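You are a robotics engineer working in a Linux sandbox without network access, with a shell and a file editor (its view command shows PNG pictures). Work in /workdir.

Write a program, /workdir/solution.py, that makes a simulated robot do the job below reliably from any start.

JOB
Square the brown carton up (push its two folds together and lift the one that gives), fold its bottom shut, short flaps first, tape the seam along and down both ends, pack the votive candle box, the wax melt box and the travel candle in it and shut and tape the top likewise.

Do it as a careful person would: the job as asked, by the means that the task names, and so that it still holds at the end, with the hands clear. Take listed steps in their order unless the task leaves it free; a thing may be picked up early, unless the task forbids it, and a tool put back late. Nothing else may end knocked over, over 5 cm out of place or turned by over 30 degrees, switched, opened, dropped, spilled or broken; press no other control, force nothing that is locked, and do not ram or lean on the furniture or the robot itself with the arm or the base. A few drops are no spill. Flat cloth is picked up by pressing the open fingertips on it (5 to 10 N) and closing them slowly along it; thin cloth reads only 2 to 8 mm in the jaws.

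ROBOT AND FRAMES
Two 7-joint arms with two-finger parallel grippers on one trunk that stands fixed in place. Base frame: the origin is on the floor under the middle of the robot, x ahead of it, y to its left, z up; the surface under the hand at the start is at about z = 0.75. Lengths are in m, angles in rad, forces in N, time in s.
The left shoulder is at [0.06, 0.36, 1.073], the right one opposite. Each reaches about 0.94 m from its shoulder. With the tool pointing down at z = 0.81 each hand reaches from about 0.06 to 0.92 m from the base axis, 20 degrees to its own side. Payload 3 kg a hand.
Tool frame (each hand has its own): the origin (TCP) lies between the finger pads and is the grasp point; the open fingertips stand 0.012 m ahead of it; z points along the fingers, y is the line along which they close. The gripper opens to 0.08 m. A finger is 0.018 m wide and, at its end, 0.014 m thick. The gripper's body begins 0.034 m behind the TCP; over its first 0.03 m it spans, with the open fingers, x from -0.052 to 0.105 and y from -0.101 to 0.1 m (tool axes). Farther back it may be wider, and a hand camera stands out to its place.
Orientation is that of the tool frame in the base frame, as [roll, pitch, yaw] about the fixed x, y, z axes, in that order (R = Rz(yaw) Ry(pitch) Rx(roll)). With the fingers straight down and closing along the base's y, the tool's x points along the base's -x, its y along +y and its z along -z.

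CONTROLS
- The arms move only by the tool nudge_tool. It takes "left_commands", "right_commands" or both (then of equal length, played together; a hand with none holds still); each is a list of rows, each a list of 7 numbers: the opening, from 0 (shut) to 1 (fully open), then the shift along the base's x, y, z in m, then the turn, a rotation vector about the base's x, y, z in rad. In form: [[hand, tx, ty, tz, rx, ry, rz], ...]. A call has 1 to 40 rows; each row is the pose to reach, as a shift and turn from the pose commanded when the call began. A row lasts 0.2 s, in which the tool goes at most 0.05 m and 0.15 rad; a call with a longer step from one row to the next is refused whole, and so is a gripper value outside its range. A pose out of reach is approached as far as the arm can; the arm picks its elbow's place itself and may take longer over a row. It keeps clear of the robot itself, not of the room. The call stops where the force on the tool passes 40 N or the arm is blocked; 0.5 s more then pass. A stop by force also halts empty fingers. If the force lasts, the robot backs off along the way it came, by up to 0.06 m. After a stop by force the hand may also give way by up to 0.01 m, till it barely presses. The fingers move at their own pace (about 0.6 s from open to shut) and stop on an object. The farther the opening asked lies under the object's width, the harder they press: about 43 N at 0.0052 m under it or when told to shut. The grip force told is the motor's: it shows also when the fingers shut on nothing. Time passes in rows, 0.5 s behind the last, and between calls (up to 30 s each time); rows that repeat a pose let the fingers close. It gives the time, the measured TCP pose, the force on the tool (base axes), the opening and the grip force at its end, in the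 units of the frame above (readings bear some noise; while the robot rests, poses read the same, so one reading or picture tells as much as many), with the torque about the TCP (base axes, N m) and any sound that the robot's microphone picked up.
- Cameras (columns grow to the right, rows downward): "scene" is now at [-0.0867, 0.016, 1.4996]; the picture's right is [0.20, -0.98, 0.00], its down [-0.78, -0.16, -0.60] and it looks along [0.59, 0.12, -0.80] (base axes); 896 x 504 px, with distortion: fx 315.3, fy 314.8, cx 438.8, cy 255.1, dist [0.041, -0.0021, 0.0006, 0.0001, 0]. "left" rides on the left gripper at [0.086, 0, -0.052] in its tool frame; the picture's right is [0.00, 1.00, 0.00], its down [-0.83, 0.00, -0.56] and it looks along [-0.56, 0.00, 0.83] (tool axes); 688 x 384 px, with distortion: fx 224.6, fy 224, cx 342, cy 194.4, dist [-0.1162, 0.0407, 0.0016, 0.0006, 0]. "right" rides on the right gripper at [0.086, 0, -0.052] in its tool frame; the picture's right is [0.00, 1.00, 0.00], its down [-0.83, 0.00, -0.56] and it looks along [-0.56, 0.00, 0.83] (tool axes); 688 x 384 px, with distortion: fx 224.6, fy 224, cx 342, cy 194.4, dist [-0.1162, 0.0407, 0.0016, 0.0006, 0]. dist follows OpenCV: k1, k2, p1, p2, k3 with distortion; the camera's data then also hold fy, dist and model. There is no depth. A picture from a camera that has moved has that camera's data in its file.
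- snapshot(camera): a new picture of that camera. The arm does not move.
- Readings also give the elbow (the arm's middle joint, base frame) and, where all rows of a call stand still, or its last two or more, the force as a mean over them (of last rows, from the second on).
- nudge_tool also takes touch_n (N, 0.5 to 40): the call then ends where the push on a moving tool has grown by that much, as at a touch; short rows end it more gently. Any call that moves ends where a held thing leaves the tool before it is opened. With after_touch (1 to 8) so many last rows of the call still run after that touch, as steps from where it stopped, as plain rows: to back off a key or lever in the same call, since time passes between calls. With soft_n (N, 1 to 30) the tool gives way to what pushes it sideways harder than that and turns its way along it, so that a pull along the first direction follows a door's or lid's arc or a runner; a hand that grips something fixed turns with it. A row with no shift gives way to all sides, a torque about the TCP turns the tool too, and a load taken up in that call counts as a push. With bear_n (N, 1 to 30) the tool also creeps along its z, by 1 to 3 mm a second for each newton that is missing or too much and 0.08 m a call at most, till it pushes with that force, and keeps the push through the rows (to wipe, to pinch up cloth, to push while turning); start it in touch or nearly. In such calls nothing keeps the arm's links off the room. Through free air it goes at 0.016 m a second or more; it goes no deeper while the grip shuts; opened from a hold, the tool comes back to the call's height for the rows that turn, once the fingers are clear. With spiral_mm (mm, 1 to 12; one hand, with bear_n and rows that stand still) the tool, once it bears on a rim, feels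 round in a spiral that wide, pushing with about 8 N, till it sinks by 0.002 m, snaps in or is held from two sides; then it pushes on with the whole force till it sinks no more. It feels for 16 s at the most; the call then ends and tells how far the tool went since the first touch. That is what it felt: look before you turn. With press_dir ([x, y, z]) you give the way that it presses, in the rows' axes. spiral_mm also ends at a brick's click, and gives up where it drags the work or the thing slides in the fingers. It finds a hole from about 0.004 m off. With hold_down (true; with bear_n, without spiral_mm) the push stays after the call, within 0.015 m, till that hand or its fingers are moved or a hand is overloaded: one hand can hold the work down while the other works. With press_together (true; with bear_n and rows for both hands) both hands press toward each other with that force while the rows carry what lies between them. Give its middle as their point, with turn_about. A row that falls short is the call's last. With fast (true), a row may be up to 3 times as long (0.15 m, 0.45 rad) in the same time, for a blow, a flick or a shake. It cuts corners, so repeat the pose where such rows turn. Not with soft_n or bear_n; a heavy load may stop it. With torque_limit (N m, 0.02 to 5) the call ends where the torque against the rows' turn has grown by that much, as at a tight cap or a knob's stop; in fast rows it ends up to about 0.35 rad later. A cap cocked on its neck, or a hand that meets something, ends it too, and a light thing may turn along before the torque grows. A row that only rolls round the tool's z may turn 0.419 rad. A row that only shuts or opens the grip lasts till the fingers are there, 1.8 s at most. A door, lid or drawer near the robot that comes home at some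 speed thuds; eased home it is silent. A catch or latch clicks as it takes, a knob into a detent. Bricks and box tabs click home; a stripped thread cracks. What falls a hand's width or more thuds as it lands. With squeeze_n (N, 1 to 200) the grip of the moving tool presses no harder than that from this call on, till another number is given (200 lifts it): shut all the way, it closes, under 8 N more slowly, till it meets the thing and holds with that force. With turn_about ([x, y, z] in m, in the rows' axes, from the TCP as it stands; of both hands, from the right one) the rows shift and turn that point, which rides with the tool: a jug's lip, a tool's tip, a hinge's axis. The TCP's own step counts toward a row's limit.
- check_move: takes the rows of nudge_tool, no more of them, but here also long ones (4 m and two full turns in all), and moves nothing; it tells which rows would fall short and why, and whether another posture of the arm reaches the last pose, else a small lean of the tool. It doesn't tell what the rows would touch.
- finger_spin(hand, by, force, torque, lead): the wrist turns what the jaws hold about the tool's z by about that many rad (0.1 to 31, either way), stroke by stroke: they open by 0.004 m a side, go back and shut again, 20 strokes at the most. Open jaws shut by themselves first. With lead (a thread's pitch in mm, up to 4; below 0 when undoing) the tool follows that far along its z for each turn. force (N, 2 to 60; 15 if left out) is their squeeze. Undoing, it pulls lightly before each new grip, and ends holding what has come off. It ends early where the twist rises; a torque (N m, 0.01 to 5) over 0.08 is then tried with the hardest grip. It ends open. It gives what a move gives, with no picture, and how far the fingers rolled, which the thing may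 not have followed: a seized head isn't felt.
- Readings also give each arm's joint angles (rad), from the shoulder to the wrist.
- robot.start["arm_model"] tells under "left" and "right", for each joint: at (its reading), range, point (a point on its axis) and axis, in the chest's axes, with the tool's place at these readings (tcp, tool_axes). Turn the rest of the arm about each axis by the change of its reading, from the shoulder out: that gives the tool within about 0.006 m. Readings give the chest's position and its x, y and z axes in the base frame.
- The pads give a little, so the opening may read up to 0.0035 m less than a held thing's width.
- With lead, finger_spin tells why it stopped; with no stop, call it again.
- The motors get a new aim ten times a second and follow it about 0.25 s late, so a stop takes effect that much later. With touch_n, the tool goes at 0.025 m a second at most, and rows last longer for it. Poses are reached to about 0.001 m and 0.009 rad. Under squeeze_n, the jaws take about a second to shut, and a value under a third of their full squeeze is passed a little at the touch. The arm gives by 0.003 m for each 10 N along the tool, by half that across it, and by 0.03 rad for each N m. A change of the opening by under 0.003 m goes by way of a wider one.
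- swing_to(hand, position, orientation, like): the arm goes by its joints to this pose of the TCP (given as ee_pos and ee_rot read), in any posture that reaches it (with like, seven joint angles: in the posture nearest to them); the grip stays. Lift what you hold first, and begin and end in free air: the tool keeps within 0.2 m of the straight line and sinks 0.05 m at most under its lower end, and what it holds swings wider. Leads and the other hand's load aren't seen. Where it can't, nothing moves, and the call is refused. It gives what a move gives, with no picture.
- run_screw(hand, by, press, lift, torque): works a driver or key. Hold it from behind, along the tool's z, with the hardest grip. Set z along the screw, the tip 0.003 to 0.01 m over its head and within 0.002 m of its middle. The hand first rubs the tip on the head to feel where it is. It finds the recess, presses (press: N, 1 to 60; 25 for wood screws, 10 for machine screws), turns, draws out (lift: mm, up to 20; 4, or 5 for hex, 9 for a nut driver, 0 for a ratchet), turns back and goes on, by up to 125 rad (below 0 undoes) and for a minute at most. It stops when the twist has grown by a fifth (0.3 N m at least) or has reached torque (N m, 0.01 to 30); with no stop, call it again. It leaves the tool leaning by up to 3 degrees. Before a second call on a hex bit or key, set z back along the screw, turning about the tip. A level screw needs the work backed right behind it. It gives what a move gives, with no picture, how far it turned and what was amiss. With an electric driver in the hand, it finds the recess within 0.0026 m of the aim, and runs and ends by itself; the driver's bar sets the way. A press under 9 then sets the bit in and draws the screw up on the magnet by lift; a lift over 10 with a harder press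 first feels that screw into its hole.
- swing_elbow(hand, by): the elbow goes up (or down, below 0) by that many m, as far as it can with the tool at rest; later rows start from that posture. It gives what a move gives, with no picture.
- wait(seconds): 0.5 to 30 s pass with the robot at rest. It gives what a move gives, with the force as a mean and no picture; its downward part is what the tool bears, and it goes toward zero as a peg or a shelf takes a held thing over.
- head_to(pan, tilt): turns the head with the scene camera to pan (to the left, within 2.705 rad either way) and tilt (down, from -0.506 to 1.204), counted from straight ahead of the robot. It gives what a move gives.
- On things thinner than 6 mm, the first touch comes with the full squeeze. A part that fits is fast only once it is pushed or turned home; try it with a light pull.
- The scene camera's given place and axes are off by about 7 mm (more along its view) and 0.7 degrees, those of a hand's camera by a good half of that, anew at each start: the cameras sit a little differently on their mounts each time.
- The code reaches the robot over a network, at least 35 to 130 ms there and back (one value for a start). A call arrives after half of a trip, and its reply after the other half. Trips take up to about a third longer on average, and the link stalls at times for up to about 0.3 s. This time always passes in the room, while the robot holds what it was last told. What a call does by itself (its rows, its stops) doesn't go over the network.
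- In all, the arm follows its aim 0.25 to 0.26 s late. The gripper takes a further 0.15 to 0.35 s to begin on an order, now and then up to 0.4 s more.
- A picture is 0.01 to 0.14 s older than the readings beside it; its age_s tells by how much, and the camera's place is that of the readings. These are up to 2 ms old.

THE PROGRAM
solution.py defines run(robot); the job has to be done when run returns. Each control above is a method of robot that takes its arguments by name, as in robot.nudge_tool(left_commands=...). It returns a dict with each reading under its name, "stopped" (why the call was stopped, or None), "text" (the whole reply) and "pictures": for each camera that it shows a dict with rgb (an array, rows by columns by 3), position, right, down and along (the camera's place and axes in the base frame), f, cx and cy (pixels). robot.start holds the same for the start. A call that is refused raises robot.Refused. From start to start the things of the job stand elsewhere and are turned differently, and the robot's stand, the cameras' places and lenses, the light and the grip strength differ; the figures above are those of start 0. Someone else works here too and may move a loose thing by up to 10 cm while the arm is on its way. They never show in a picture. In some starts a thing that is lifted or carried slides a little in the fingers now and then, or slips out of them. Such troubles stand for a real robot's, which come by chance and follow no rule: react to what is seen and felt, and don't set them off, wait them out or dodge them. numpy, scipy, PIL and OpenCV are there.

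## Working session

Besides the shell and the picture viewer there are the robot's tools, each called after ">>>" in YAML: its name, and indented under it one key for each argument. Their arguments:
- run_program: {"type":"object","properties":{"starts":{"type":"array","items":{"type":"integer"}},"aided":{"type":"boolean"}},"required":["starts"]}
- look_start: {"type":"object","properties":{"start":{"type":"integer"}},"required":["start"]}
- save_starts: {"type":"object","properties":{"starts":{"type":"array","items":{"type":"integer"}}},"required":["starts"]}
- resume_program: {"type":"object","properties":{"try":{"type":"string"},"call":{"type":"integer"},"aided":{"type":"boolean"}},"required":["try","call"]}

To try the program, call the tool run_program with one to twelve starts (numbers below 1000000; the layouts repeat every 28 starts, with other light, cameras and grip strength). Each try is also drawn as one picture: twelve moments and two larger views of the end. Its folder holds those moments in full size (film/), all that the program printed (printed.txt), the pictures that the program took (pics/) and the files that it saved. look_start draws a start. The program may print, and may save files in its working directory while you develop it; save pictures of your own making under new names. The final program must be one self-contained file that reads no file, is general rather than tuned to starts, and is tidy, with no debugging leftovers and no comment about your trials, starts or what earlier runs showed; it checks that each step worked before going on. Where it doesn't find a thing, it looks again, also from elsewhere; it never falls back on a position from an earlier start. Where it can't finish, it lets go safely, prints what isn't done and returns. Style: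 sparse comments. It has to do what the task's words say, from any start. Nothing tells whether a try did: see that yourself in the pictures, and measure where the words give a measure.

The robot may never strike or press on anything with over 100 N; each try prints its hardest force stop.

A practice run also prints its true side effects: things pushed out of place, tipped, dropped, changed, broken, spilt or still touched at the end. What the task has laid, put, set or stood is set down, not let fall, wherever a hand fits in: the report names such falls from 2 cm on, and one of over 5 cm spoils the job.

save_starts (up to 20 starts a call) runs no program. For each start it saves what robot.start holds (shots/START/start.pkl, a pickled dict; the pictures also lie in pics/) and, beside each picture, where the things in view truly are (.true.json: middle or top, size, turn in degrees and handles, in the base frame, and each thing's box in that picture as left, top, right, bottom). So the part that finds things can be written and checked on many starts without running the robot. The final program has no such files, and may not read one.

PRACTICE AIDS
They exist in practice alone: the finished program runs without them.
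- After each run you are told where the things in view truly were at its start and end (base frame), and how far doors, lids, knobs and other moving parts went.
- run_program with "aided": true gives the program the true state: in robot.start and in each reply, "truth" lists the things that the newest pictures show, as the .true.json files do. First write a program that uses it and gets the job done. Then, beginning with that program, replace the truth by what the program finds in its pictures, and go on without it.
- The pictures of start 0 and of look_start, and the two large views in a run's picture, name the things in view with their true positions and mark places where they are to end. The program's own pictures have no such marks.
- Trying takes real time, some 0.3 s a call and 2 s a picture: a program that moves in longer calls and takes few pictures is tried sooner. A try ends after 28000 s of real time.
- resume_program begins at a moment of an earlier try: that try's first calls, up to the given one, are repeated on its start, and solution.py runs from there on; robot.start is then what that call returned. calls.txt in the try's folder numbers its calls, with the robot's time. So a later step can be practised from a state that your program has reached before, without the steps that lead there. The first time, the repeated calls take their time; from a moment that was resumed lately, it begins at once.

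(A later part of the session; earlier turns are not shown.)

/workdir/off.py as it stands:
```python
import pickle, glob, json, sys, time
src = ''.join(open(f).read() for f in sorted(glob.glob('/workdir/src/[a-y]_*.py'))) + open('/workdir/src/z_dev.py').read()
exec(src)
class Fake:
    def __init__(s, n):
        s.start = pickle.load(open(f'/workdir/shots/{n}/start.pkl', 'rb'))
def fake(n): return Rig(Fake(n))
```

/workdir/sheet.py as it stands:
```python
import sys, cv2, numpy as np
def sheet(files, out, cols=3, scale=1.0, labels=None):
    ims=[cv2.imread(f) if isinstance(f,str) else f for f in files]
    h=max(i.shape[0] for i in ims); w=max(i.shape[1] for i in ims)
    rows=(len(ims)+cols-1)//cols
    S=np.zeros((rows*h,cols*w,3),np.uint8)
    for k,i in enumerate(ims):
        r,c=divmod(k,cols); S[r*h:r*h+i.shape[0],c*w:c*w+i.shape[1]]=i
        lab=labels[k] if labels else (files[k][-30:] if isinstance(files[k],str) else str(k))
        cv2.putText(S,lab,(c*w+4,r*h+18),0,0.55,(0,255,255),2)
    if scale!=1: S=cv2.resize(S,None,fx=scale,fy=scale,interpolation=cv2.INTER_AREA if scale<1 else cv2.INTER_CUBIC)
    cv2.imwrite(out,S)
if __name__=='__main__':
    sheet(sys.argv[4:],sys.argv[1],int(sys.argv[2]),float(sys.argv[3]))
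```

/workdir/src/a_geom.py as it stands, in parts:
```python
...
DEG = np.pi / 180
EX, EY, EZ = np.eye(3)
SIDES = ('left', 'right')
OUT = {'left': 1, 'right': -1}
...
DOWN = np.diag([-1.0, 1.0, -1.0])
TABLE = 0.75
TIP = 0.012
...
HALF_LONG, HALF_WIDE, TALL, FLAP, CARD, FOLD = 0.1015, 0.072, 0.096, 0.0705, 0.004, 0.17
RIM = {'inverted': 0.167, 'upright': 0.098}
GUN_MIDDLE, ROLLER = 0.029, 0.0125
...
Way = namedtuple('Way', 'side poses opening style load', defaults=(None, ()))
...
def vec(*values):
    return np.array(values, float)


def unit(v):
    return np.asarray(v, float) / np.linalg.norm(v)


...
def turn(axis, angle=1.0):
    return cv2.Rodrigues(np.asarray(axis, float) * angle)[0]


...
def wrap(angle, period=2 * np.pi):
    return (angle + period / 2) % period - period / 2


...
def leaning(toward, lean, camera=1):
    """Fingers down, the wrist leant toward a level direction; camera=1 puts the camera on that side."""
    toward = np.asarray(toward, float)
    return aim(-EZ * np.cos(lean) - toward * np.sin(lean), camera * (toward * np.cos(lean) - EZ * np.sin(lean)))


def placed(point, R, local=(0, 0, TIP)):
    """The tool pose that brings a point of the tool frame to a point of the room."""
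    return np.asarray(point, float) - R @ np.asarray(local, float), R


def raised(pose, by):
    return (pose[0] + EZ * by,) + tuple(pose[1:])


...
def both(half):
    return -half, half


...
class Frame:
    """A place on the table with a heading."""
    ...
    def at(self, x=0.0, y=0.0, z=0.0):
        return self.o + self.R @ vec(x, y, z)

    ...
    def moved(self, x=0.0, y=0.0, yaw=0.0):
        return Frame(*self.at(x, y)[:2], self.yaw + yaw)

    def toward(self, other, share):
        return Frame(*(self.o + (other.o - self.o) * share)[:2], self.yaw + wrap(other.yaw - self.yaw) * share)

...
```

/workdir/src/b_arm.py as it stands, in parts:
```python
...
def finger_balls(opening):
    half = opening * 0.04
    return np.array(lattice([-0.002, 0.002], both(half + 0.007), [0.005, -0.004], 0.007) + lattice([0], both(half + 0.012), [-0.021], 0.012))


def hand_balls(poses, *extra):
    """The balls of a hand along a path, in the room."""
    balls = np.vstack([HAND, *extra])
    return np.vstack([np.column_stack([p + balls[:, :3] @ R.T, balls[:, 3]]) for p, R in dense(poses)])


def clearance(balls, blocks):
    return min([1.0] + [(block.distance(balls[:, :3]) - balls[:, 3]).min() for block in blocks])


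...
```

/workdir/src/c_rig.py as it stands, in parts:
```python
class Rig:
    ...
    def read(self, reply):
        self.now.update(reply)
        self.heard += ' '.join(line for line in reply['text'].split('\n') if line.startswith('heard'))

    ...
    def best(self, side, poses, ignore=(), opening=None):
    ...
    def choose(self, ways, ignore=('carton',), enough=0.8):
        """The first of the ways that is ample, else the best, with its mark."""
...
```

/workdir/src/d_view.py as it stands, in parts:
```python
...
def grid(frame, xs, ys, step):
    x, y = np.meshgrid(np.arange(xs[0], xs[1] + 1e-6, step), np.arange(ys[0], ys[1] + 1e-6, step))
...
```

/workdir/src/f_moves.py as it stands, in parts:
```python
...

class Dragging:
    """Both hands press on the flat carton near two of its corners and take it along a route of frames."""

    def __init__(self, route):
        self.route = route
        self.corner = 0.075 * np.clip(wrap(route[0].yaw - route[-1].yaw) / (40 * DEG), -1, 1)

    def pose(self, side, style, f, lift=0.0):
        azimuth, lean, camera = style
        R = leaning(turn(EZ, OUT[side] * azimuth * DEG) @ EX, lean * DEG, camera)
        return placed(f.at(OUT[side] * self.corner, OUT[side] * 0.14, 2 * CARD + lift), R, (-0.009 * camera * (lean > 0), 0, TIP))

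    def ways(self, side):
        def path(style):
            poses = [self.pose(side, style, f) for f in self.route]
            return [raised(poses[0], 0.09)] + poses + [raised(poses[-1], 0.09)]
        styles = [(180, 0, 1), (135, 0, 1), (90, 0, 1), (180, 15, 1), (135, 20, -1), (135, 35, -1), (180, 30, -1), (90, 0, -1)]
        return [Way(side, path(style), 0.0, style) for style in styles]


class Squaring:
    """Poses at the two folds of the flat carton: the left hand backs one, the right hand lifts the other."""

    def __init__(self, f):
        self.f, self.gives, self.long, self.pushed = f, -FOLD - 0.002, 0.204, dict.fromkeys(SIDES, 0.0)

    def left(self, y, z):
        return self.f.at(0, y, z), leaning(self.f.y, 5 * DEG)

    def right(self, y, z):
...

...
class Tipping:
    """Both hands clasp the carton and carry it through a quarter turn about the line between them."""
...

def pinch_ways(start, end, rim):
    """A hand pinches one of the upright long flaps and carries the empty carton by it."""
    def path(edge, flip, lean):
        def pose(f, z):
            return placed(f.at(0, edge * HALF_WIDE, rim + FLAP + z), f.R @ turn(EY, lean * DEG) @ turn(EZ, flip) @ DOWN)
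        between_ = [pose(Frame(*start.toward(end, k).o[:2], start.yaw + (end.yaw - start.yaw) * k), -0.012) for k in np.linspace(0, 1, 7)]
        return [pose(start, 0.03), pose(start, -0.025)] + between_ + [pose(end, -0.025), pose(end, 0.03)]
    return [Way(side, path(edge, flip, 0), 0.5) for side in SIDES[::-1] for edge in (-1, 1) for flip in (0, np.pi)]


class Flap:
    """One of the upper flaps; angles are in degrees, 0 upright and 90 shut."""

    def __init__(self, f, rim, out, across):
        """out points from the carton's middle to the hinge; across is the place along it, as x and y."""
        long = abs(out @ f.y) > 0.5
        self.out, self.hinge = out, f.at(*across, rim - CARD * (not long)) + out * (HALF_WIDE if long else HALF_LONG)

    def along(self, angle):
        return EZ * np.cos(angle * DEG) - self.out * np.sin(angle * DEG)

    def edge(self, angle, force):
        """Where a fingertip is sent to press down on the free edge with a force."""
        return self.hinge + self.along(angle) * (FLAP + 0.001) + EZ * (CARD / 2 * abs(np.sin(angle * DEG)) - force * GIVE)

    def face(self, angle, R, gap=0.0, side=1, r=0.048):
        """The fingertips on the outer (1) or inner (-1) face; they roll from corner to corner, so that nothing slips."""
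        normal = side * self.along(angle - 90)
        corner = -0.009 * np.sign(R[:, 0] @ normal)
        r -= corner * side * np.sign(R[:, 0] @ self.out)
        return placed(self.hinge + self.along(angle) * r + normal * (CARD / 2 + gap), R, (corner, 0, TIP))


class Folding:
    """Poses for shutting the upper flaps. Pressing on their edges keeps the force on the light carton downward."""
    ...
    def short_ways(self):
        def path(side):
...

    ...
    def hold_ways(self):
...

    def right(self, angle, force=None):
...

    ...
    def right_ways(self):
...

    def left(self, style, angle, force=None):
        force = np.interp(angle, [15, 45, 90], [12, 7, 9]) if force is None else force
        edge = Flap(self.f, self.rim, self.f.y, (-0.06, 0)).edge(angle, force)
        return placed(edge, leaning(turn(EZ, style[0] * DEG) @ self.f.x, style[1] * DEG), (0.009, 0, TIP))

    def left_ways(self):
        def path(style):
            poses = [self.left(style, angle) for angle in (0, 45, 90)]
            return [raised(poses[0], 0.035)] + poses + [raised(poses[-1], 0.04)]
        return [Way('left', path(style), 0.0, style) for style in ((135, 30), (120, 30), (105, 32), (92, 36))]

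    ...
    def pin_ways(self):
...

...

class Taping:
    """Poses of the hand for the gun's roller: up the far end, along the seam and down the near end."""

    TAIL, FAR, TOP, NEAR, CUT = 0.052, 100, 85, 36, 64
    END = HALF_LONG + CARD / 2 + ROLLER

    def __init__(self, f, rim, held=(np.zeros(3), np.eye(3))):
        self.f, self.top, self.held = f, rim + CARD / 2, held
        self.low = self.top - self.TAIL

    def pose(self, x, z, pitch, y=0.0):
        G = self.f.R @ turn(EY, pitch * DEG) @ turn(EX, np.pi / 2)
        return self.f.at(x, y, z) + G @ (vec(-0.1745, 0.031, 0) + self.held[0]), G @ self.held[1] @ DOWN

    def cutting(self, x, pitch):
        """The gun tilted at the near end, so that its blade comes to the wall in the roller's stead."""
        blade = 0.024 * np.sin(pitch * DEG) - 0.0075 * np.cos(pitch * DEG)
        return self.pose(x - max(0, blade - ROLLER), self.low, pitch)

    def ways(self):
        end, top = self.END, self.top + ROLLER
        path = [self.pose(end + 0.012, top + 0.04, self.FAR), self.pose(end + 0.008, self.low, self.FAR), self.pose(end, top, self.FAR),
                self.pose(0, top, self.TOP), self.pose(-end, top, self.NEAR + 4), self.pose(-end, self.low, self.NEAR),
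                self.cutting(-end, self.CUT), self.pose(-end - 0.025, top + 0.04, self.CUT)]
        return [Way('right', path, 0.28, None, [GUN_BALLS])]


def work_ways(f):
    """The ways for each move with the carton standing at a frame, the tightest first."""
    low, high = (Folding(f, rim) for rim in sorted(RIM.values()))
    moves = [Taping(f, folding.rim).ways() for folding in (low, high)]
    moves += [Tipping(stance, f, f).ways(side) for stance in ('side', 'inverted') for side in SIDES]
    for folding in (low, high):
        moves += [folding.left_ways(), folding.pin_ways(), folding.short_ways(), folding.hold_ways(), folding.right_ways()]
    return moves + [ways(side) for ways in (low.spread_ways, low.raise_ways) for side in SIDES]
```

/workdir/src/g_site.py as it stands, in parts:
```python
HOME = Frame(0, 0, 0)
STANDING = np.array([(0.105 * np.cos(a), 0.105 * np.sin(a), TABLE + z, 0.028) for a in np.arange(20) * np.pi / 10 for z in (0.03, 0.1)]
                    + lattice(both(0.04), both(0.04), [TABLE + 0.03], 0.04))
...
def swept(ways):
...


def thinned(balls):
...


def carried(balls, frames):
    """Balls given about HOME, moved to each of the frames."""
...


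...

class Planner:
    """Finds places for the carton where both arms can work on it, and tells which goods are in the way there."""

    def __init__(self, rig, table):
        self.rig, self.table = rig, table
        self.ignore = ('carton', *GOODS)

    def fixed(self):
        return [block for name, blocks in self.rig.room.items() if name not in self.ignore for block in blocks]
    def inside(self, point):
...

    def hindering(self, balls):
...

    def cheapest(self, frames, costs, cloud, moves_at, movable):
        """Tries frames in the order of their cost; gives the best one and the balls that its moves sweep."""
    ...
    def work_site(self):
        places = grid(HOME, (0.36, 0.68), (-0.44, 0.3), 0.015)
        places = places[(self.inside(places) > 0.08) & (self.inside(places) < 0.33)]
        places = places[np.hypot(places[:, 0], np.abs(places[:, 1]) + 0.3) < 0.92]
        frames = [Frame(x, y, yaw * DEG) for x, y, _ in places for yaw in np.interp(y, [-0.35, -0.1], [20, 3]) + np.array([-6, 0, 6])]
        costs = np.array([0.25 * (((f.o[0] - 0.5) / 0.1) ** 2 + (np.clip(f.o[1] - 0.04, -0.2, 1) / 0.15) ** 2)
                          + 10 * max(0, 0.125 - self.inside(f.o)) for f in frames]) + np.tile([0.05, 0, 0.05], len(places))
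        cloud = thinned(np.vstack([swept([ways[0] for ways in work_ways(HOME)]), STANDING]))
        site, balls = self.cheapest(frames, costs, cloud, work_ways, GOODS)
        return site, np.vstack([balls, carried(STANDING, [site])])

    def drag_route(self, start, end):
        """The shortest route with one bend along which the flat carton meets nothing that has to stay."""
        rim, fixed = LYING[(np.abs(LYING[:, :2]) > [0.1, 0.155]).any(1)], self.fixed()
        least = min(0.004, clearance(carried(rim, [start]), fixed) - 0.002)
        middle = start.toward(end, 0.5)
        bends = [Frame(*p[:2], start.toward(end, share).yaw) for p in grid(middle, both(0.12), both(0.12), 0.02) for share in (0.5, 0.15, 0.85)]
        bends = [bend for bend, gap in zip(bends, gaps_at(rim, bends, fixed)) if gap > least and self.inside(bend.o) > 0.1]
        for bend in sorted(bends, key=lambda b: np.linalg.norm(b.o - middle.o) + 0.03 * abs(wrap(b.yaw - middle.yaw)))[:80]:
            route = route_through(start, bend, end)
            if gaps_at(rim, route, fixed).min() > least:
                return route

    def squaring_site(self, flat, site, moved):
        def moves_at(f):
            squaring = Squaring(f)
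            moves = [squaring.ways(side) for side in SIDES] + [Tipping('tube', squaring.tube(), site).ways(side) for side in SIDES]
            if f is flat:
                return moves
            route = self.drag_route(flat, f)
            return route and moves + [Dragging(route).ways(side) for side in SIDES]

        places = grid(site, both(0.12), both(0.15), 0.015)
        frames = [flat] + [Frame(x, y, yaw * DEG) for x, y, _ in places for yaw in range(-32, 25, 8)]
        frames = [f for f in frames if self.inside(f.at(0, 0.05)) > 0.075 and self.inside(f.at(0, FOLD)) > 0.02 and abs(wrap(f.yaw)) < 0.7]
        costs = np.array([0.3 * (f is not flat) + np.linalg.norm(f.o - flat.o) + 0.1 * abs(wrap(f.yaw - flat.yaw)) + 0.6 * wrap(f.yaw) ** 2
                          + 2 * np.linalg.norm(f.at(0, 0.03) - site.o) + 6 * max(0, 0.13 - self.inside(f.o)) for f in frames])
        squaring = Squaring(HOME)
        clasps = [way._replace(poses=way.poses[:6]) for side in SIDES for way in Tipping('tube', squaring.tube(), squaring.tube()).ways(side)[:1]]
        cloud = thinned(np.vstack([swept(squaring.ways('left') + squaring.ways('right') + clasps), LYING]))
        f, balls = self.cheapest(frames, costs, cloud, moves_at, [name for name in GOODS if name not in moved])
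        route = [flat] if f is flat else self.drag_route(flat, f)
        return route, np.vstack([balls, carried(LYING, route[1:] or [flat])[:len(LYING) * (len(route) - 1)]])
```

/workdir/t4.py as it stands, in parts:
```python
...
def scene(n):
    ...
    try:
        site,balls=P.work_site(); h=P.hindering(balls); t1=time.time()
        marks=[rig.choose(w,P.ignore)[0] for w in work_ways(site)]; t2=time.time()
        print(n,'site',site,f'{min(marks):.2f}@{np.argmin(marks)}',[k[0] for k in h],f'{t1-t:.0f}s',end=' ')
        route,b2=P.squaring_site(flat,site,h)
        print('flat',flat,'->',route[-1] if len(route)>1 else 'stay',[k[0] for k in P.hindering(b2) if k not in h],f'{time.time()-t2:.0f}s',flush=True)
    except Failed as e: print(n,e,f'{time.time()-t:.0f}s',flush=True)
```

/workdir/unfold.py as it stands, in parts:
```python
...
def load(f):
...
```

```bash
cd /workdir; python3 - <<'E'
p='src/f_moves.py'; s=open(p).read()
a=s.index("class Dragging"); b=s.index("class Squaring")
s=s[:a]+'''def drag_ways(route, side):
    """A fingertip presses on the flat carton near one of its folds and takes it along a route of frames."""
    def path(across, azimuths, lean, camera):
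        poses = [placed(f.at(OUT[side] * across, OUT[side] * 0.14, 2 * CARD), leaning(turn(EZ, OUT[side] * azimuth * DEG) @ EX, lean * DEG, camera),
                        (-0.009 * camera * (lean > 0), 0, TIP)) for f, azimuth in zip(route, np.linspace(*azimuths, len(route)))]
        return [raised(poses[0], 0.09)] + poses + [raised(poses[-1], 0.09)]
    corner = 0.07 * np.clip(wrap(route[0].yaw - route[-1].yaw) / (60 * DEG), -1, 1)
    hands = [((180, 180), 0, 1), ((100, 100), 0, 1), ((180, 100), 0, 1), ((140, 140), 12, 1), ((135, 135), 25, -1), ((135, 135), 40, -1), ((180, 180), 30, -1)]
    return [Way(side, path(across, *hand), 0.0) for across in (corner, 0, -corner / 2)[:1 + 2 * (abs(corner) > 0.02)] for hand in hands]


'''+s[b:]
a=s.index("def pinch_ways"); b=s.index("class Flap")
s=s[:a]+'''def pinch_ways(start, end, rim):
    """A hand pinches one of the upright long flaps and carries the empty carton by it."""
    def path(edge, flip):
        def pose(f, z):
            return placed(f.at(0, edge * HALF_WIDE, rim + FLAP + z), f.R @ turn(EZ, flip) @ DOWN)
        carry = [pose(start.toward(end, share), -0.011) for share in np.linspace(0, 1, 7)]
        return [pose(start, 0.03), pose(start, -0.025)] + carry + [pose(end, -0.025), pose(end, 0.03)]
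    return [Way(side, path(edge, flip), 0.5, (start, end)) for side in SIDES[::-1] for edge in (-1, 1) for flip in (0, np.pi)]


def swivel_ways(start, end):
    """The quarter turn, either way round, that lays the seam of the stood-up carton along the work site."""
    ways = [pinch_ways(start.moved(yaw=by), end, RIM['inverted']) for by in both(np.pi / 2)]
    return [way for pair in zip(*ways) for way in pair]


'''+s[b:]
a=s.index("def work_ways")
s=s[:a]+'''def closing_moves(f):
    """The ways for each move that shuts the carton at a frame, the tightest first."""
    low, high = (Folding(f, rim) for rim in sorted(RIM.values()))
    moves = [Taping(f, folding.rim).ways() for folding in (low, high)]
    moves += [[way._replace(poses=way.poses[:5]) for way in Tipping('inverted', f, f).ways(side)] for side in SIDES]
    for folding in (low, high):
        moves += [folding.left_ways(), folding.pin_ways(), folding.short_ways(), folding.hold_ways(), folding.right_ways()]
    return moves + [ways(side) for ways in (low.spread_ways, low.raise_ways) for side in SIDES]


def turning_moves(site, f):
    """The ways for each move that takes the carton from the work site, turns it over at a frame and brings it back."""
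    moves = [tipping.ways(side) for tipping in (Tipping('side', f, f), Tipping('inverted', site, f)) for side in SIDES]
    return moves + [swivel_ways(f, site)] + [pinch_ways(f, site, RIM['upright'])] * (f is not site)
'''
open(p,'w').write(s)
p='src/g_site.py'; s=open(p).read()
a=s.index("        cloud = thinned(np.vstack([swept([ways[0] for ways in work_ways"); b=s.index("    def drag_route")
s=s[:a]+'''        moves = closing_moves(HOME) + [Tipping('side', HOME, HOME).ways(side) for side in SIDES]
        site, balls = self.cheapest(frames, costs, thinned(np.vstack([swept([ways[0] for ways in moves]), STANDING])), closing_moves, GOODS)
        return site, np.vstack([balls, carried(STANDING, [site])])

    def turning_site(self, site, moved):
        frames = [site] + [Frame(x, y, site.yaw + yaw * DEG) for x, y, _ in grid(site, both(0.1), both(0.08), 0.02) for yaw in (-10, 0, 10)]
        frames = [f for f in frames if f is site or self.inside(f.o) > 0.085]
        costs = np.array([0.7 * (f is not site) + 3 * np.linalg.norm(f.o - vec(0.5, site.o[1], TABLE)) + abs(f.yaw - site.yaw) * 0.3 for f in frames])
        cloud = thinned(np.vstack([swept([Tipping('side', HOME, HOME).ways(side)[0] for side in SIDES]), STANDING]))
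        f, balls = self.cheapest(frames, costs, cloud, lambda f: turning_moves(site, f), [name for name in GOODS if name not in moved])
        return f, np.vstack([balls, carried(STANDING, [f, f.toward(site, 0.5)])])

'''+s[b:]
s=s.replace("Dragging(route).ways(side)","drag_ways(route, side)")
open(p,'w').write(s)
p='t4.py'; s=open(p).read()
a=s.index("        site,balls")
s=s[:a]+'''        site,balls=P.work_site(); h=P.hindering(balls)
        M=lambda moves:(lambda m:f'{min(m):.2f}@{np.argmin(m)}')([rig.choose(w,P.ignore)[0] for w in moves])
        print(n,'site',site,M(closing_moves(site)),end=' ')
        c,b1=P.turning_site(site,h); h=P.hindering(np.vstack([balls,b1])); print('turn',c if c is not site else '=',M(turning_moves(site,c)),[k[0] for k in h],end=' ')
        route,b2=P.squaring_site(flat,c,h)
        print('flat',flat,'->',route[-1] if len(route)>1 else 'stay',[k[0] for k in P.hindering(b2) if k not in h],f'{time.time()-t:.0f}s',flush=True)
    except Failed as e: print(n,e,f'{time.time()-t:.0f}s',flush=True)
'''
open(p,'w').write(s)
E
export OMP_NUM_THREADS=1 OPENBLAS_NUM_THREADS=1
timeout 570 python3 t4.py q 10 4 0 17 18 9 > /tmp/a.txt 2>&1 & timeout 570 python3 t4.py q 27 13 22 3 7 > /tmp/b.txt 2>&1; wait; cat /tmp/a.txt /tmp/b.txt
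```

```text
10 there is no room on the table to work on the carton 15s
4 site (0.5850, 0.0850, 3.0) 1.16@0 turn = 1.12@1 [] 4 there is no room on the table to work on the carton 54s
0 site (0.4350, 0.1150, 3.0) 0.55@4 turn (0.4949, 0.1181, 3.0) 0.85@0 [] flat (0.5144, 0.0330, -14.1) -> (0.4815, 0.0874, -16.0) [] 112s
17 site (0.4650, 0.1000, 3.0) 0.72@0 turn = 0.76@0 [] flat (0.5072, 0.0937, 85.2) -> (0.5218, 0.1631, 16.0) ['v', 'w'] 55s
18 site (0.4500, 0.1750, 3.0) 0.67@4 turn = 0.71@0 [] flat (0.4739, 0.2564, 107.4) -> (0.5044, 0.2830, 24.0) ['w', 't'] 90s
9 site (0.4500, 0.0850, -3.0) 0.77@1 turn = 0.80@0 [] flat (0.4394, 0.0890, 0.4) -> (0.4342, 0.0708, -16.0) [] 19s
27 there is no room on the table to work on the carton 14s
13 site (0.5550, -0.3500, 26.0) 0.43@12 turn = 0.84@1 [] 13 there is no room on the table to work on the carton 31s
22 site (0.5850, -0.3050, 16.9) 0.83@3 turn (0.5409, -0.2975, 26.9) 0.72@1 [] flat (0.6644, -0.3986, -30.1) -> (0.6150, -0.3440, 16.0) [] 31s
3 site (0.4800, -0.3500, 14.0) 0.66@0 turn (0.4994, -0.3452, 24.0) 0.72@2 [] flat (0.6134, -0.3098, -59.2) -> (0.5375, -0.3939, 8.0) ['v'] 86s
7 site (0.4950, 0.1000, 3.0) 0.93@4 turn = 0.88@0 [] flat (0.4836, 0.0853, 4.8) -> stay [] 12s
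```

```bash
cd /workdir; cat >> src/z_dev.py <<'E'
def explain(rig, ways, ignore):
    o = []
    for w in ways:
        b = hand_balls(w.poses, finger_balls(w.opening), *w.load)
        g = min((clearance(b, bl), n) for n, bl in rig.room.items() if n not in ignore)
        if g[0] < -0.003: o.append(f'{g[1][:4]}{g[0] * 1000:.0f}'); continue
        keep = rig.load[w.side]; rig.load[w.side] = list(w.load); m, tr = rig.best(w.side, w.poses, ignore, w.opening); rig.load[w.side] = keep
        if m[0] <= -9: o.append('--'); continue
        k = rig.marks[:, 0].argmin(); c = 'LAKHS'[k]
        if k == 0: L = rig.arm[w.side].limits; c = 'q' + str(1 + np.minimum(tr[0] - L[:, 0], L[:, 1] - tr[0]).min(0).argmin())
        o.append(f'{max(m[0], -0.9):.1f}{c}')
    return ' '.join(o)
E
cat > t5.py <<'E'
from t4 import *
def show(n,tag,moves):
    for k,ways in enumerate(moves):
        if rig.choose(ways,P.ignore)[0]<0.5: print(n,tag,k,ways[0].side,explain(rig,ways,P.ignore))
for n,S in ((10,[(0.375,0.13,9),(0.375,0.175,6)]),(27,[(0.375,0.06,6),(0.375,0.1,6),(0.39,0.2,9)])):
    rig,table,flat,at=scene(n); P=Planner(rig,table); print(pickle.load(open(f'shots/{n}/scene.pkl','rb'))['L'])
    for x,y,a in S: show(n,(x,y,a),closing_moves(Frame(x,y,a*DEG)))
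for n,e in ((4,(0.5968,0.1457,0)),(13,(0.56,-0.34,0)),(13,(0.58,-0.36,-15))):
    rig,table,flat,at=scene(n); P=Planner(rig,table); f=Frame(e[0],e[1],e[2]*DEG); route=P.drag_route(flat,f); print(route and route[::6],at['tape gun'])
    show(n,'sq',[Squaring(f).ways(s) for s in SIDES])
    if route: show(n,'drag',[drag_ways(route,s) for s in SIDES])
E
python3 t5.py
```

```text
[(0.6041010434522224, 0.19221122449916, 0.03490658503988659), (0.6450000000000004, -0.5289999999999984, -0.017453292519943295)]
10 (0.375, 0.13, 9) 4 left -0.9q7 -0.9S -0.5S -0.2q5
10 (0.375, 0.13, 9) 9 left -0.1q5 -- -- -0.3q4
10 (0.375, 0.13, 9) 14 left 0.3q4
10 (0.375, 0.13, 9) 16 left 0.1q4
10 (0.375, 0.175, 6) 4 left -0.9S -0.9S 0.1q5 -0.2q5
10 (0.375, 0.175, 6) 9 left -- -- -0.5q4 -0.2q4
10 (0.375, 0.175, 6) 14 left 0.4q4
10 (0.375, 0.175, 6) 16 left 0.3q4
[(0.595574153308315, 0.12380534627721101, -0.03490658503988659), (0.6419945174431722, -0.6303140954703208, 0.0)]
27 (0.375, 0.06, 6) 0 right leaf-8
27 (0.375, 0.06, 6) 1 right -0.1q4
27 (0.375, 0.06, 6) 4 left -0.1q4 -0.1q4 -0.1q4 0.0q4
27 (0.375, 0.06, 6) 9 left -0.0q4 0.0q4 0.0q4 0.1q4
27 (0.375, 0.06, 6) 16 left 0.3q4
27 (0.375, 0.1, 6) 0 right leaf-7
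27 (0.375, 0.1, 6) 1 right 0.4q4
27 (0.375, 0.1, 6) 4 left -0.9q7 -0.9S -0.1S -0.3q5
27 (0.375, 0.1, 6) 9 left -0.1q7 -0.3q4 -0.2q4 -0.1q4
27 (0.375, 0.1, 6) 16 left 0.3q4
27 (0.39, 0.2, 9) 0 right leaf-20
27 (0.39, 0.2, 9) 4 left -0.9S -0.9S -0.2q5 -0.2q5
27 (0.39, 0.2, 9) 9 left -- -- -0.4q4 -0.2q4
27 (0.39, 0.2, 9) 14 left 0.5q4
27 (0.39, 0.2, 9) 16 left 0.4q4
[(0.6638, 0.2149, 97.6), (0.6456, 0.1960, 71.0), (0.6273, 0.1771, 44.4), (0.6090, 0.1583, 17.7)] (0.6262, -0.1146, -3.5)
4 drag 1 right -- leaf-10 -- tape-9 tape-13 tape-25 tape-17 -- leaf-10 -- tape-9 tape-13 tape-25 tape-17 -- leaf-10 -- tape-7 tape-13 tape-25 tape-17
[(0.5896, -0.3646, -31.8), (0.5647, -0.3558, -7.9)] (0.3957, -0.6092, 310.8)
[(0.5896, -0.3646, -31.8)] (0.3957, -0.6092, 310.8)
13 sq 0 left --
```

```bash
cd /workdir; grep -l "snap" runs/*/printed.txt | head; ls runs/025*/ runs/025*/film | head -40
```

```text
runs/005_start9/printed.txt
runs/037_start37/printed.txt
runs/038_start37/printed.txt
runs/040_start37/printed.txt
runs/041_start37/printed.txt
runs/042_start37/printed.txt
runs/025_start37/:
calls.txt
film
film.png
pics
printed.txt
solution.py
x01_scene_.json
x01_scene_.png
x02_scene_.json
x02_scene_.png
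x03_scene_.json
x03_scene_.png

runs/025_start37/film:
00_0s.png
01_6s.png
02_7s.png
03_14s.png
04_20s.png
05_23s.png
06_29s.png
07_35s.png
08_36s.png
09_42s.png
10_48s.png
11_53s.png
```

```bash
cd /workdir; ls runs/037_start37/film; python3 sheet.py v/a.png 2 0.9 $(ls runs/037_start37/film/* | sed -n '3p;6p')
```

```text
00_150s.png
01_152s.png
02_152s.png
03_161s.png
04_172s.png
05_172s.png
06_182s.png
07_182s.png
08_193s.png
09_198s.png
10_198s.png
11_198s.png
```

View /workdir/v/a.png

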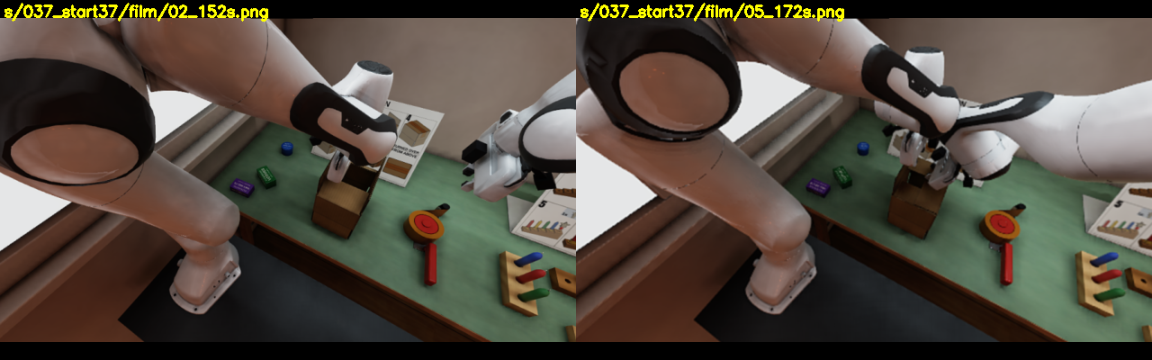

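```bash
cd /workdir; python3 - <<'E'
p='src/f_moves.py'; s=open(p).read()
a=s.index("class Taping"); b=s.index("def closing_moves")
s=s[:a]+'''class Taping:
    """Poses of the hand for the gun's roller: up the far end, along the seam and down the near end."""

    TAIL, TOP, CUT = 0.052, 85, 64
    END = HALF_LONG + CARD / 2 + ROLLER

    def __init__(self, f, rim, held=(np.zeros(3), np.eye(3))):
        self.f, self.top, self.held = f, rim + CARD / 2, held
        self.low = self.top - self.TAIL

    def pose(self, x, z, pitch):
        G = self.f.R @ turn(EY, pitch * DEG) @ turn(EX, np.pi / 2)
        return self.f.at(x, 0, z) + G @ (vec(-0.1745, 0.031, 0) + self.held[0]), G @ self.held[1] @ DOWN

    def cutting(self, x, pitch):
        """The gun tilted at the near end, so that its blade comes to the wall in the roller's stead."""
        blade = 0.024 * np.sin(pitch * DEG) - 0.0075 * np.cos(pitch * DEG)
        return self.pose(x - max(0, blade - ROLLER), self.low, pitch)

    def ways(self):
        def path(far, near):
            end, top = self.END, self.top + ROLLER
            return [self.pose(end + 0.008, top + 0.04, far), self.pose(end + 0.006, self.low, far), self.pose(end, top, far),
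                    self.pose(0.02, top, self.TOP), self.pose(-end, top, near + 4), self.pose(-end, self.low, near),
                    self.cutting(-end, self.CUT), self.pose(-end - 0.02, top + 0.04, self.CUT)]
        return [Way('right', path(*style), 0.28, style, [GUN_BALLS]) for style in ((98, 38), (91, 38), (91, 43))]


'''+s[b:]
s=s.replace("edge = Flap(self.f, self.rim, self.f.y, (-0.06, 0)).edge(angle, force)","edge = Flap(self.f, self.rim, self.f.y, (style[2], 0)).edge(angle, force)")
s=s.replace("for style in ((135, 30), (120, 30), (105, 32), (92, 36))]","for style in ((135, 30, -0.06), (120, 30, -0.06), (135, 20, -0.055), (112, 25, -0.06))]")
s=s.replace("""hands = [((180, 180), 0, 1), ((100, 100), 0, 1), ((180, 100), 0, 1), ((140, 140), 12, 1), ((135, 135), 25, -1), ((135, 135), 40, -1), ((180, 180), 30, -1)]""",
"""hands = [((180, 180), 0, 1), ((100, 100), 0, 1), ((180, 100), 0, 1), ((140, 140), 12, 1), ((135, 135), 25, -1), ((135, 135), 40, -1),
             ((180, 180), 30, -1), ((180, 100), 28, -1), ((180, 135), 40, -1)]""")
s=s.replace("def path(across, azimuths, lean, camera):","def path(across, along, azimuths, lean, camera):").replace("OUT[side] * 0.14, 2 * CARD","OUT[side] * along, 2 * CARD")
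s=s.replace("return [Way(side, path(across, *hand), 0.0) for across in (corner, 0, -corner / 2)[:1 + 2 * (abs(corner) > 0.02)] for hand in hands]",
 "return [Way(side, path(*point, *hand), 0.0) for point in ((corner, 0.14), (corner / 3, 0.125), (corner, 0.1)) for hand in hands]")
s=s.replace('''    def left(self, y, z):
        return self.f.at(0, y, z), leaning(self.f.y, 5 * DEG)
''','''    def left(self, y, z):
        return self.f.at(0, y, z), leaning(self.f.y, 5 * DEG)
''')
open(p,'w').write(s)
E
cat > t5.py <<'E'
from t4 import *
def show(n,tag,moves):
    for k,ways in enumerate(moves):
        if rig.choose(ways,P.ignore)[0]<0.5: print(n,tag,k,ways[0].side,explain(rig,ways,P.ignore))
for n,S in ((10,[(0.405,0.07,6),(0.405,0.1,6),(0.405,0.13,3)]),(27,[(0.395,0.04,6),(0.395,0.07,6)])):
    rig,table,flat,at=scene(n); P=Planner(rig,table)
    for x,y,a in S: show(n,(x,y,a),closing_moves(Frame(x,y,a*DEG)))
for n,e in ((4,(0.5968,0.1457,0)),(13,(0.56,-0.34,0)),(13,(0.56,-0.33,10)),(13,(0.54,-0.33,-10))):
    rig,table,flat,at=scene(n); P=Planner(rig,table); f=Frame(e[0],e[1],e[2]*DEG); route=P.drag_route(flat,f); print(route and route[-1],P.inside(f.at(0,0.05)),P.inside(f.at(0,FOLD)))
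    show(n,'sq',[Squaring(f).ways(s) for s in SIDES])
    if route: show(n,'drag',[drag_ways(route,s) for s in SIDES])
E
python3 t5.py
```

```text
10 (0.405, 0.07, 6) 1 right 0.3q4 0.3q4 0.4q4
10 (0.405, 0.07, 6) 4 left 0.1q4 0.1q4 0.5q4 0.3q4
10 (0.405, 0.1, 6) 4 left -0.9S -0.1q4 0.3q4 0.1q4
10 (0.405, 0.1, 6) 9 left -0.1q4 0.0q4 0.5q4 0.3q4
10 (0.405, 0.13, 3) 4 left -0.9S -0.9S 0.1q4 0.0q4
10 (0.405, 0.13, 3) 9 left -0.2q4 -0.1q4 0.3q2 0.2q4
27 (0.395, 0.04, 6) 0 right leaf-19 0.2q4 0.3q4
27 (0.395, 0.04, 6) 1 right -0.1q4 -0.1q4 0.0q4
27 (0.395, 0.07, 6) 1 right 0.2q4 0.2q4 0.3q4
27 (0.395, 0.07, 6) 4 left 0.0q4 0.0q4 0.4q4 0.2q4
(0.5968, 0.1457, 0.0) 0.14065013413296726 0.13960294987316238
4 drag 1 right -- leaf-10 -- tape-9 tape-13 tape-25 tape-17 tape-15 tape-25 -- -- -- tape-6 tape-13 tape-25 tape-5 tape-15 tape-25 -- -- -- tape-6 tape-13 tape-25 -0.9S tape-15 tape-18
(0.5600, -0.3400, 0.0) 0.043587421952839905 -0.04052168976314219
(0.5600, -0.3300, 10.0) 0.030918016607018005 -0.06677584559574032
(0.5400, -0.3300, -10.0) 0.029038471695508626 -0.03893027673547128
```

```bash
cd /workdir; python3 - <<'E'
p='src/f_moves.py'; s=open(p).read()
a=s.index("def drag_ways"); b=s.index("class Squaring")
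s=s[:a]+'''def drag_ways(route, side, point):
    """A fingertip presses on a point of the flat carton and takes it along a route of frames."""
    def path(azimuths, lean, camera):
        turns = [leaning(turn(EZ, OUT[side] * azimuth * DEG) @ EX, lean * DEG, camera) for azimuth in np.linspace(*azimuths, len(route))]
        poses = [placed(f.at(*point, 2 * CARD), R, (-0.009 * camera * (lean > 0), 0, TIP)) for f, R in zip(route, turns)]
        return [raised(poses[0], 0.09)] + poses + [raised(poses[-1], 0.09)]
    hands = [((180, 180), 0, 1), ((100, 100), 0, 1), ((140, 140), 12, 1), ((135, 135), 25, -1), ((135, 135), 40, -1), ((180, 180), 30, -1)]
    return [Way(side, path(*hand), 0.0) for hand in hands]


'''+s[b:]
open(p,'w').write(s)
p='src/g_site.py'; s=open(p).read()
s=s.replace('''            return route and moves + [drag_ways(route, side) for side in SIDES]
''','''            return route and moves + [[way] for stroke in strokes_of(route) for way in self.drag_hands(stroke, self.ignore)[1]]
''')
s=s.replace('''    def squaring_site(''','''    def drag_hands(self, stroke, ignore):
        """Ways for both hands to press on opposite ends of the flat carton, with their mark."""
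        points = [sign * vec(x, y) for x, y in ((0, 0.14), (0.08, 0.135), (-0.08, 0.135), (0.1, 0.09), (-0.1, 0.09)) for sign in (1, -1)]
        across = stroke[len(stroke) // 2].R[1, :2]
        best = -9.0, []
        for point in sorted(points, key=lambda p: -across @ unit(p))[:4]:
            (a, left), (b, right) = (self.rig.choose(drag_ways(stroke, side, point * OUT[side]), ignore, 0.6) for side in SIDES)
            mark = min(a, b, min(hands_apart(p, q) for p, q in zip(left.poses, right.poses)) / 0.03)
            best = (mark, [left, right]) if mark > best[0] or not best[1] else best
            if mark > 0.6:
                break
        return best

    def squaring_site(''')
s=s.replace('''class Planner:''','''def strokes_of(route):
    count = int(abs(wrap(route[-1].yaw - route[0].yaw)) / (50 * DEG)) + 1
    cuts = np.linspace(0, len(route) - 1, count + 1).round().astype(int)
    return [route[a:b + 1] for a, b in zip(cuts, cuts[1:])]


def hands_apart(*poses):
    a, b = (hand_balls([pose]) for pose in poses)
    return (np.linalg.norm(a[:, None, :3] - b[:, :3], axis=-1) - a[:, 3:] - b[:, 3]).min()


class Planner:''')
s=s.replace("self.inside(f.at(0, 0.05)) > 0.075 and self.inside(f.at(0, FOLD)) > 0.02","self.inside(f.o) > 0.08 and self.inside(f.at(0, FOLD)) > -0.04")
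s=s.replace("self.inside(bend.o) > 0.1]","self.inside(bend.o) > 0.08]")
open(p,'w').write(s)
E
export OMP_NUM_THREADS=1 OPENBLAS_NUM_THREADS=1
timeout 570 python3 t4.py q 10 4 0 17 18 > /tmp/a.txt 2>&1 & timeout 570 python3 t4.py q 27 13 22 3 9 > /tmp/b.txt 2>&1; wait; cat /tmp/a.txt /tmp/b.txt
```

```text
10 site (0.4200, 0.0700, -3.0) 0.57@0 turn (0.4631, 0.1278, -3.0) 0.79@0 [] flat (0.4695, 0.2071, 0.9) -> stay ['v'] 42s
4 site (0.5850, 0.0850, 3.0) 1.17@0 turn = 1.12@1 [] flat (0.6638, 0.2149, 97.6) -> (0.5968, 0.1457, 0.0) ['v', 'w'] 12s
0 site (0.4500, 0.0850, 3.0) 0.81@1 turn = 0.61@0 [] flat (0.5144, 0.0330, -14.1) -> (0.4516, 0.0550, -16.0) [] 20s
17 site (0.4650, 0.0700, 3.0) 0.82@9 turn = 0.82@0 [] flat (0.5072, 0.0937, 85.2) -> (0.4185, 0.0976, -0.0) ['v'] 24s
18 site (0.4650, 0.2200, 3.0) 0.57@4 turn = 0.85@2 [] flat (0.4739, 0.2564, 107.4) -> (0.4201, 0.2176, 0.0) ['w'] 62s
27 site (0.3750, 0.0550, 3.0) 0.08@1 turn (0.4570, 0.0192, 3.0) 0.83@0 [] flat (0.4044, 0.1449, -34.0) -> stay [] 36s
13 site (0.5850, -0.3200, 24.0) 0.68@12 turn = 0.40@0 [] flat (0.5896, -0.3646, -31.8) -> (0.6520, -0.3230, 24.0) [] 115s
22 site (0.5850, -0.3050, 16.9) 0.83@3 turn (0.5409, -0.2975, 26.9) 0.72@1 [] flat (0.6644, -0.3986, -30.1) -> (0.5613, -0.3376, 24.0) [] 32s
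3 site (0.4800, -0.3500, 14.0) 0.81@7 turn (0.4994, -0.3452, 24.0) 0.72@2 [] flat (0.6134, -0.3098, -59.2) -> (0.5116, -0.3726, -0.0) ['v'] 109s
9 site (0.4500, 0.1000, 3.0) 0.79@4 turn = 0.58@0 [] flat (0.4394, 0.0890, 0.4) -> (0.4949, 0.1024, -0.0) [] 27s
```

```bash
cd /workdir; for r in runs/0{18,19,20,21,22,23,24,25,26,27,28}*; do echo $r $(grep -c . $r/printed.txt) $(grep -A12 "^def run" $r/solution.py | grep -c 135); done; f=$(grep -l "top 135" runs/*/printed.txt | tail -1); echo $f; cut -c1-170 $f | head -40; grep -A16 "^def run" $(dirname $f)/solution.py; cat exp/e1.py
```

```text
runs/018_start9 14 0
runs/019_start9 18 0
runs/020_start37 28 2
runs/021_start37 30 2
runs/022_start37 5 2
runs/023_start37 11 2
runs/024_start37 30 2
runs/025_start37 28 2
runs/026_start37 10 0
runs/027_start37 19 0
runs/028_start37 7 0
runs/025_start37/printed.txt
push [-20.   2.] [20.8  2.1] 2.0 [0.16, 0.752]
-0.07886838029232099 0.007581919010697935 0.007734131087028084 0.33966838029232094
arc 10 [-19.2   1.5] [18.3 -1.8] 9.5 [0.149, 0.752]
arc 25 [-12.8   2.9] [12.6 -1. ] 25.2 [0.125, 0.753]
arc 45 [-4.5  0.7] [ 3.9 -2. ] 44.5 [0.08, 0.753]
arc 60 [-3.3  1.7] [4.2 0.7] 57.0 [0.083, 0.752]
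arc 70 [-7.4  1.2] [6.7 6.9] 65.4 [0.086, 0.752]
arc 80 [-9.4  9.6] [9.4 9.6] 75.3 [0.086, 0.752]
arc 85 [-10.8  10.9] [12.6  9.8] 80.3 [0.086, 0.752]
left off [-2.7 10.3] [-0.3 -0.2] 81.5 [0.086, 0.752]
top 90 [-0.7 10.8] [ 0.3 -0.4] 90.2 [0.087, 0.752]
top 95 [-1.2 12.3] [-0.5  0.1] 95.2 [0.087, 0.752]
top 100 [ 1.  10.8] [-0.7 -0.1] 100.7 [0.087, 0.752]
top 110 [ 2.3 10.1] [0.1 0.4] 111.0 [0.087, 0.752]
top 120 [3.3 9.3] [0.6 0.7] 121.4 [0.086, 0.752]
top 135 [-5.7 11.3] [0.3 0.2] 135.0 [0.09, 0.752]
  STOP right in row 4 (right hand): the force on the tool passed its limit at 50 0.035 0.04 [0.444  0.1364 0.8664] [-0.1 -0.1  1.7]
top 150 [-0.1  1.7] [-0.1 -0.2] 135.0 [0.103, 0.752]
  STOP right in row 4 (right hand): the force on the tool passed its limit at 48 0.017 0.01 [0.4453 0.1403 0.8661] [ 0.5 -1.1  4.2]
top 135 [-1.1  4.2] [ 0.3 -0.5] 135.0 [0.108, 0.752]
top 120 [1.2 2. ] [-0.5  0.5] 123.3 [0.092, 0.752]
top 110 [0.5 3.2] [0.6 0.5] 113.4 [0.092, 0.752]
top 100 [1.  4.3] [ 0.3 -0.3] 103.0 [0.092, 0.752]
top 90 [0.9 6. ] [ 0.2 -0.6] 93.0 [0.092, 0.752]
top 80 [-1.7  9.9] [ 0.3 -0.1] 83.1 [0.092, 0.752]
top 70 [-3.4 13.9] [ 0.  -0.8] 72.9 [0.092, 0.752]
top 60 [-1.3  1.7] [0.1 0. ] 57.0 [0.104, 0.752]
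free [0.3 0.1] [0.5 0.3] 59.9 [0.104, 0.752]
def run(robot):
    b=Bot(robot); s=square(b)
    t=(180-b.T()['brown carton back wall']['now'])*D; p0=b.p['right'].copy(); t0=t
    def go(a,dz=0):
        nonlocal t
        ts=np.linspace(t,a*D,5)[1:]; t=a*D
        b.path(right=[(p0+0.14*V(0,np.cos(t0)-np.cos(u),np.sin(u)-np.sin(t0))+[0,0,dz],) for u in ts],step=0.01); s(f'top {a}')
    for a in (90,95,100,110,120,135,150): go(a)
    b.snap('scene')
    for a in (135,120,110,100,90,80,70,60): go(a)
    b.move('right',b.p['right']+[0,-0.02,0.03],step=0.003); still(b); s('free')
def run(robot):
    rig = Rig(robot); snap(rig); true_room(rig)
    f = Frame(0.441, 0.095, 0)
    rig.room['carton'] = Block(f, (-0.12, 0.12), (-0.09, 0.09), (0, 0.14))
    rig.go({'right': [rig.shifted('right', vec(0, -0.03, 0.08))]})
    del rig.room['carton']
    tip_over(rig, f, 0.104, 0.074, 0.118)
    snap(rig); state(rig)
```

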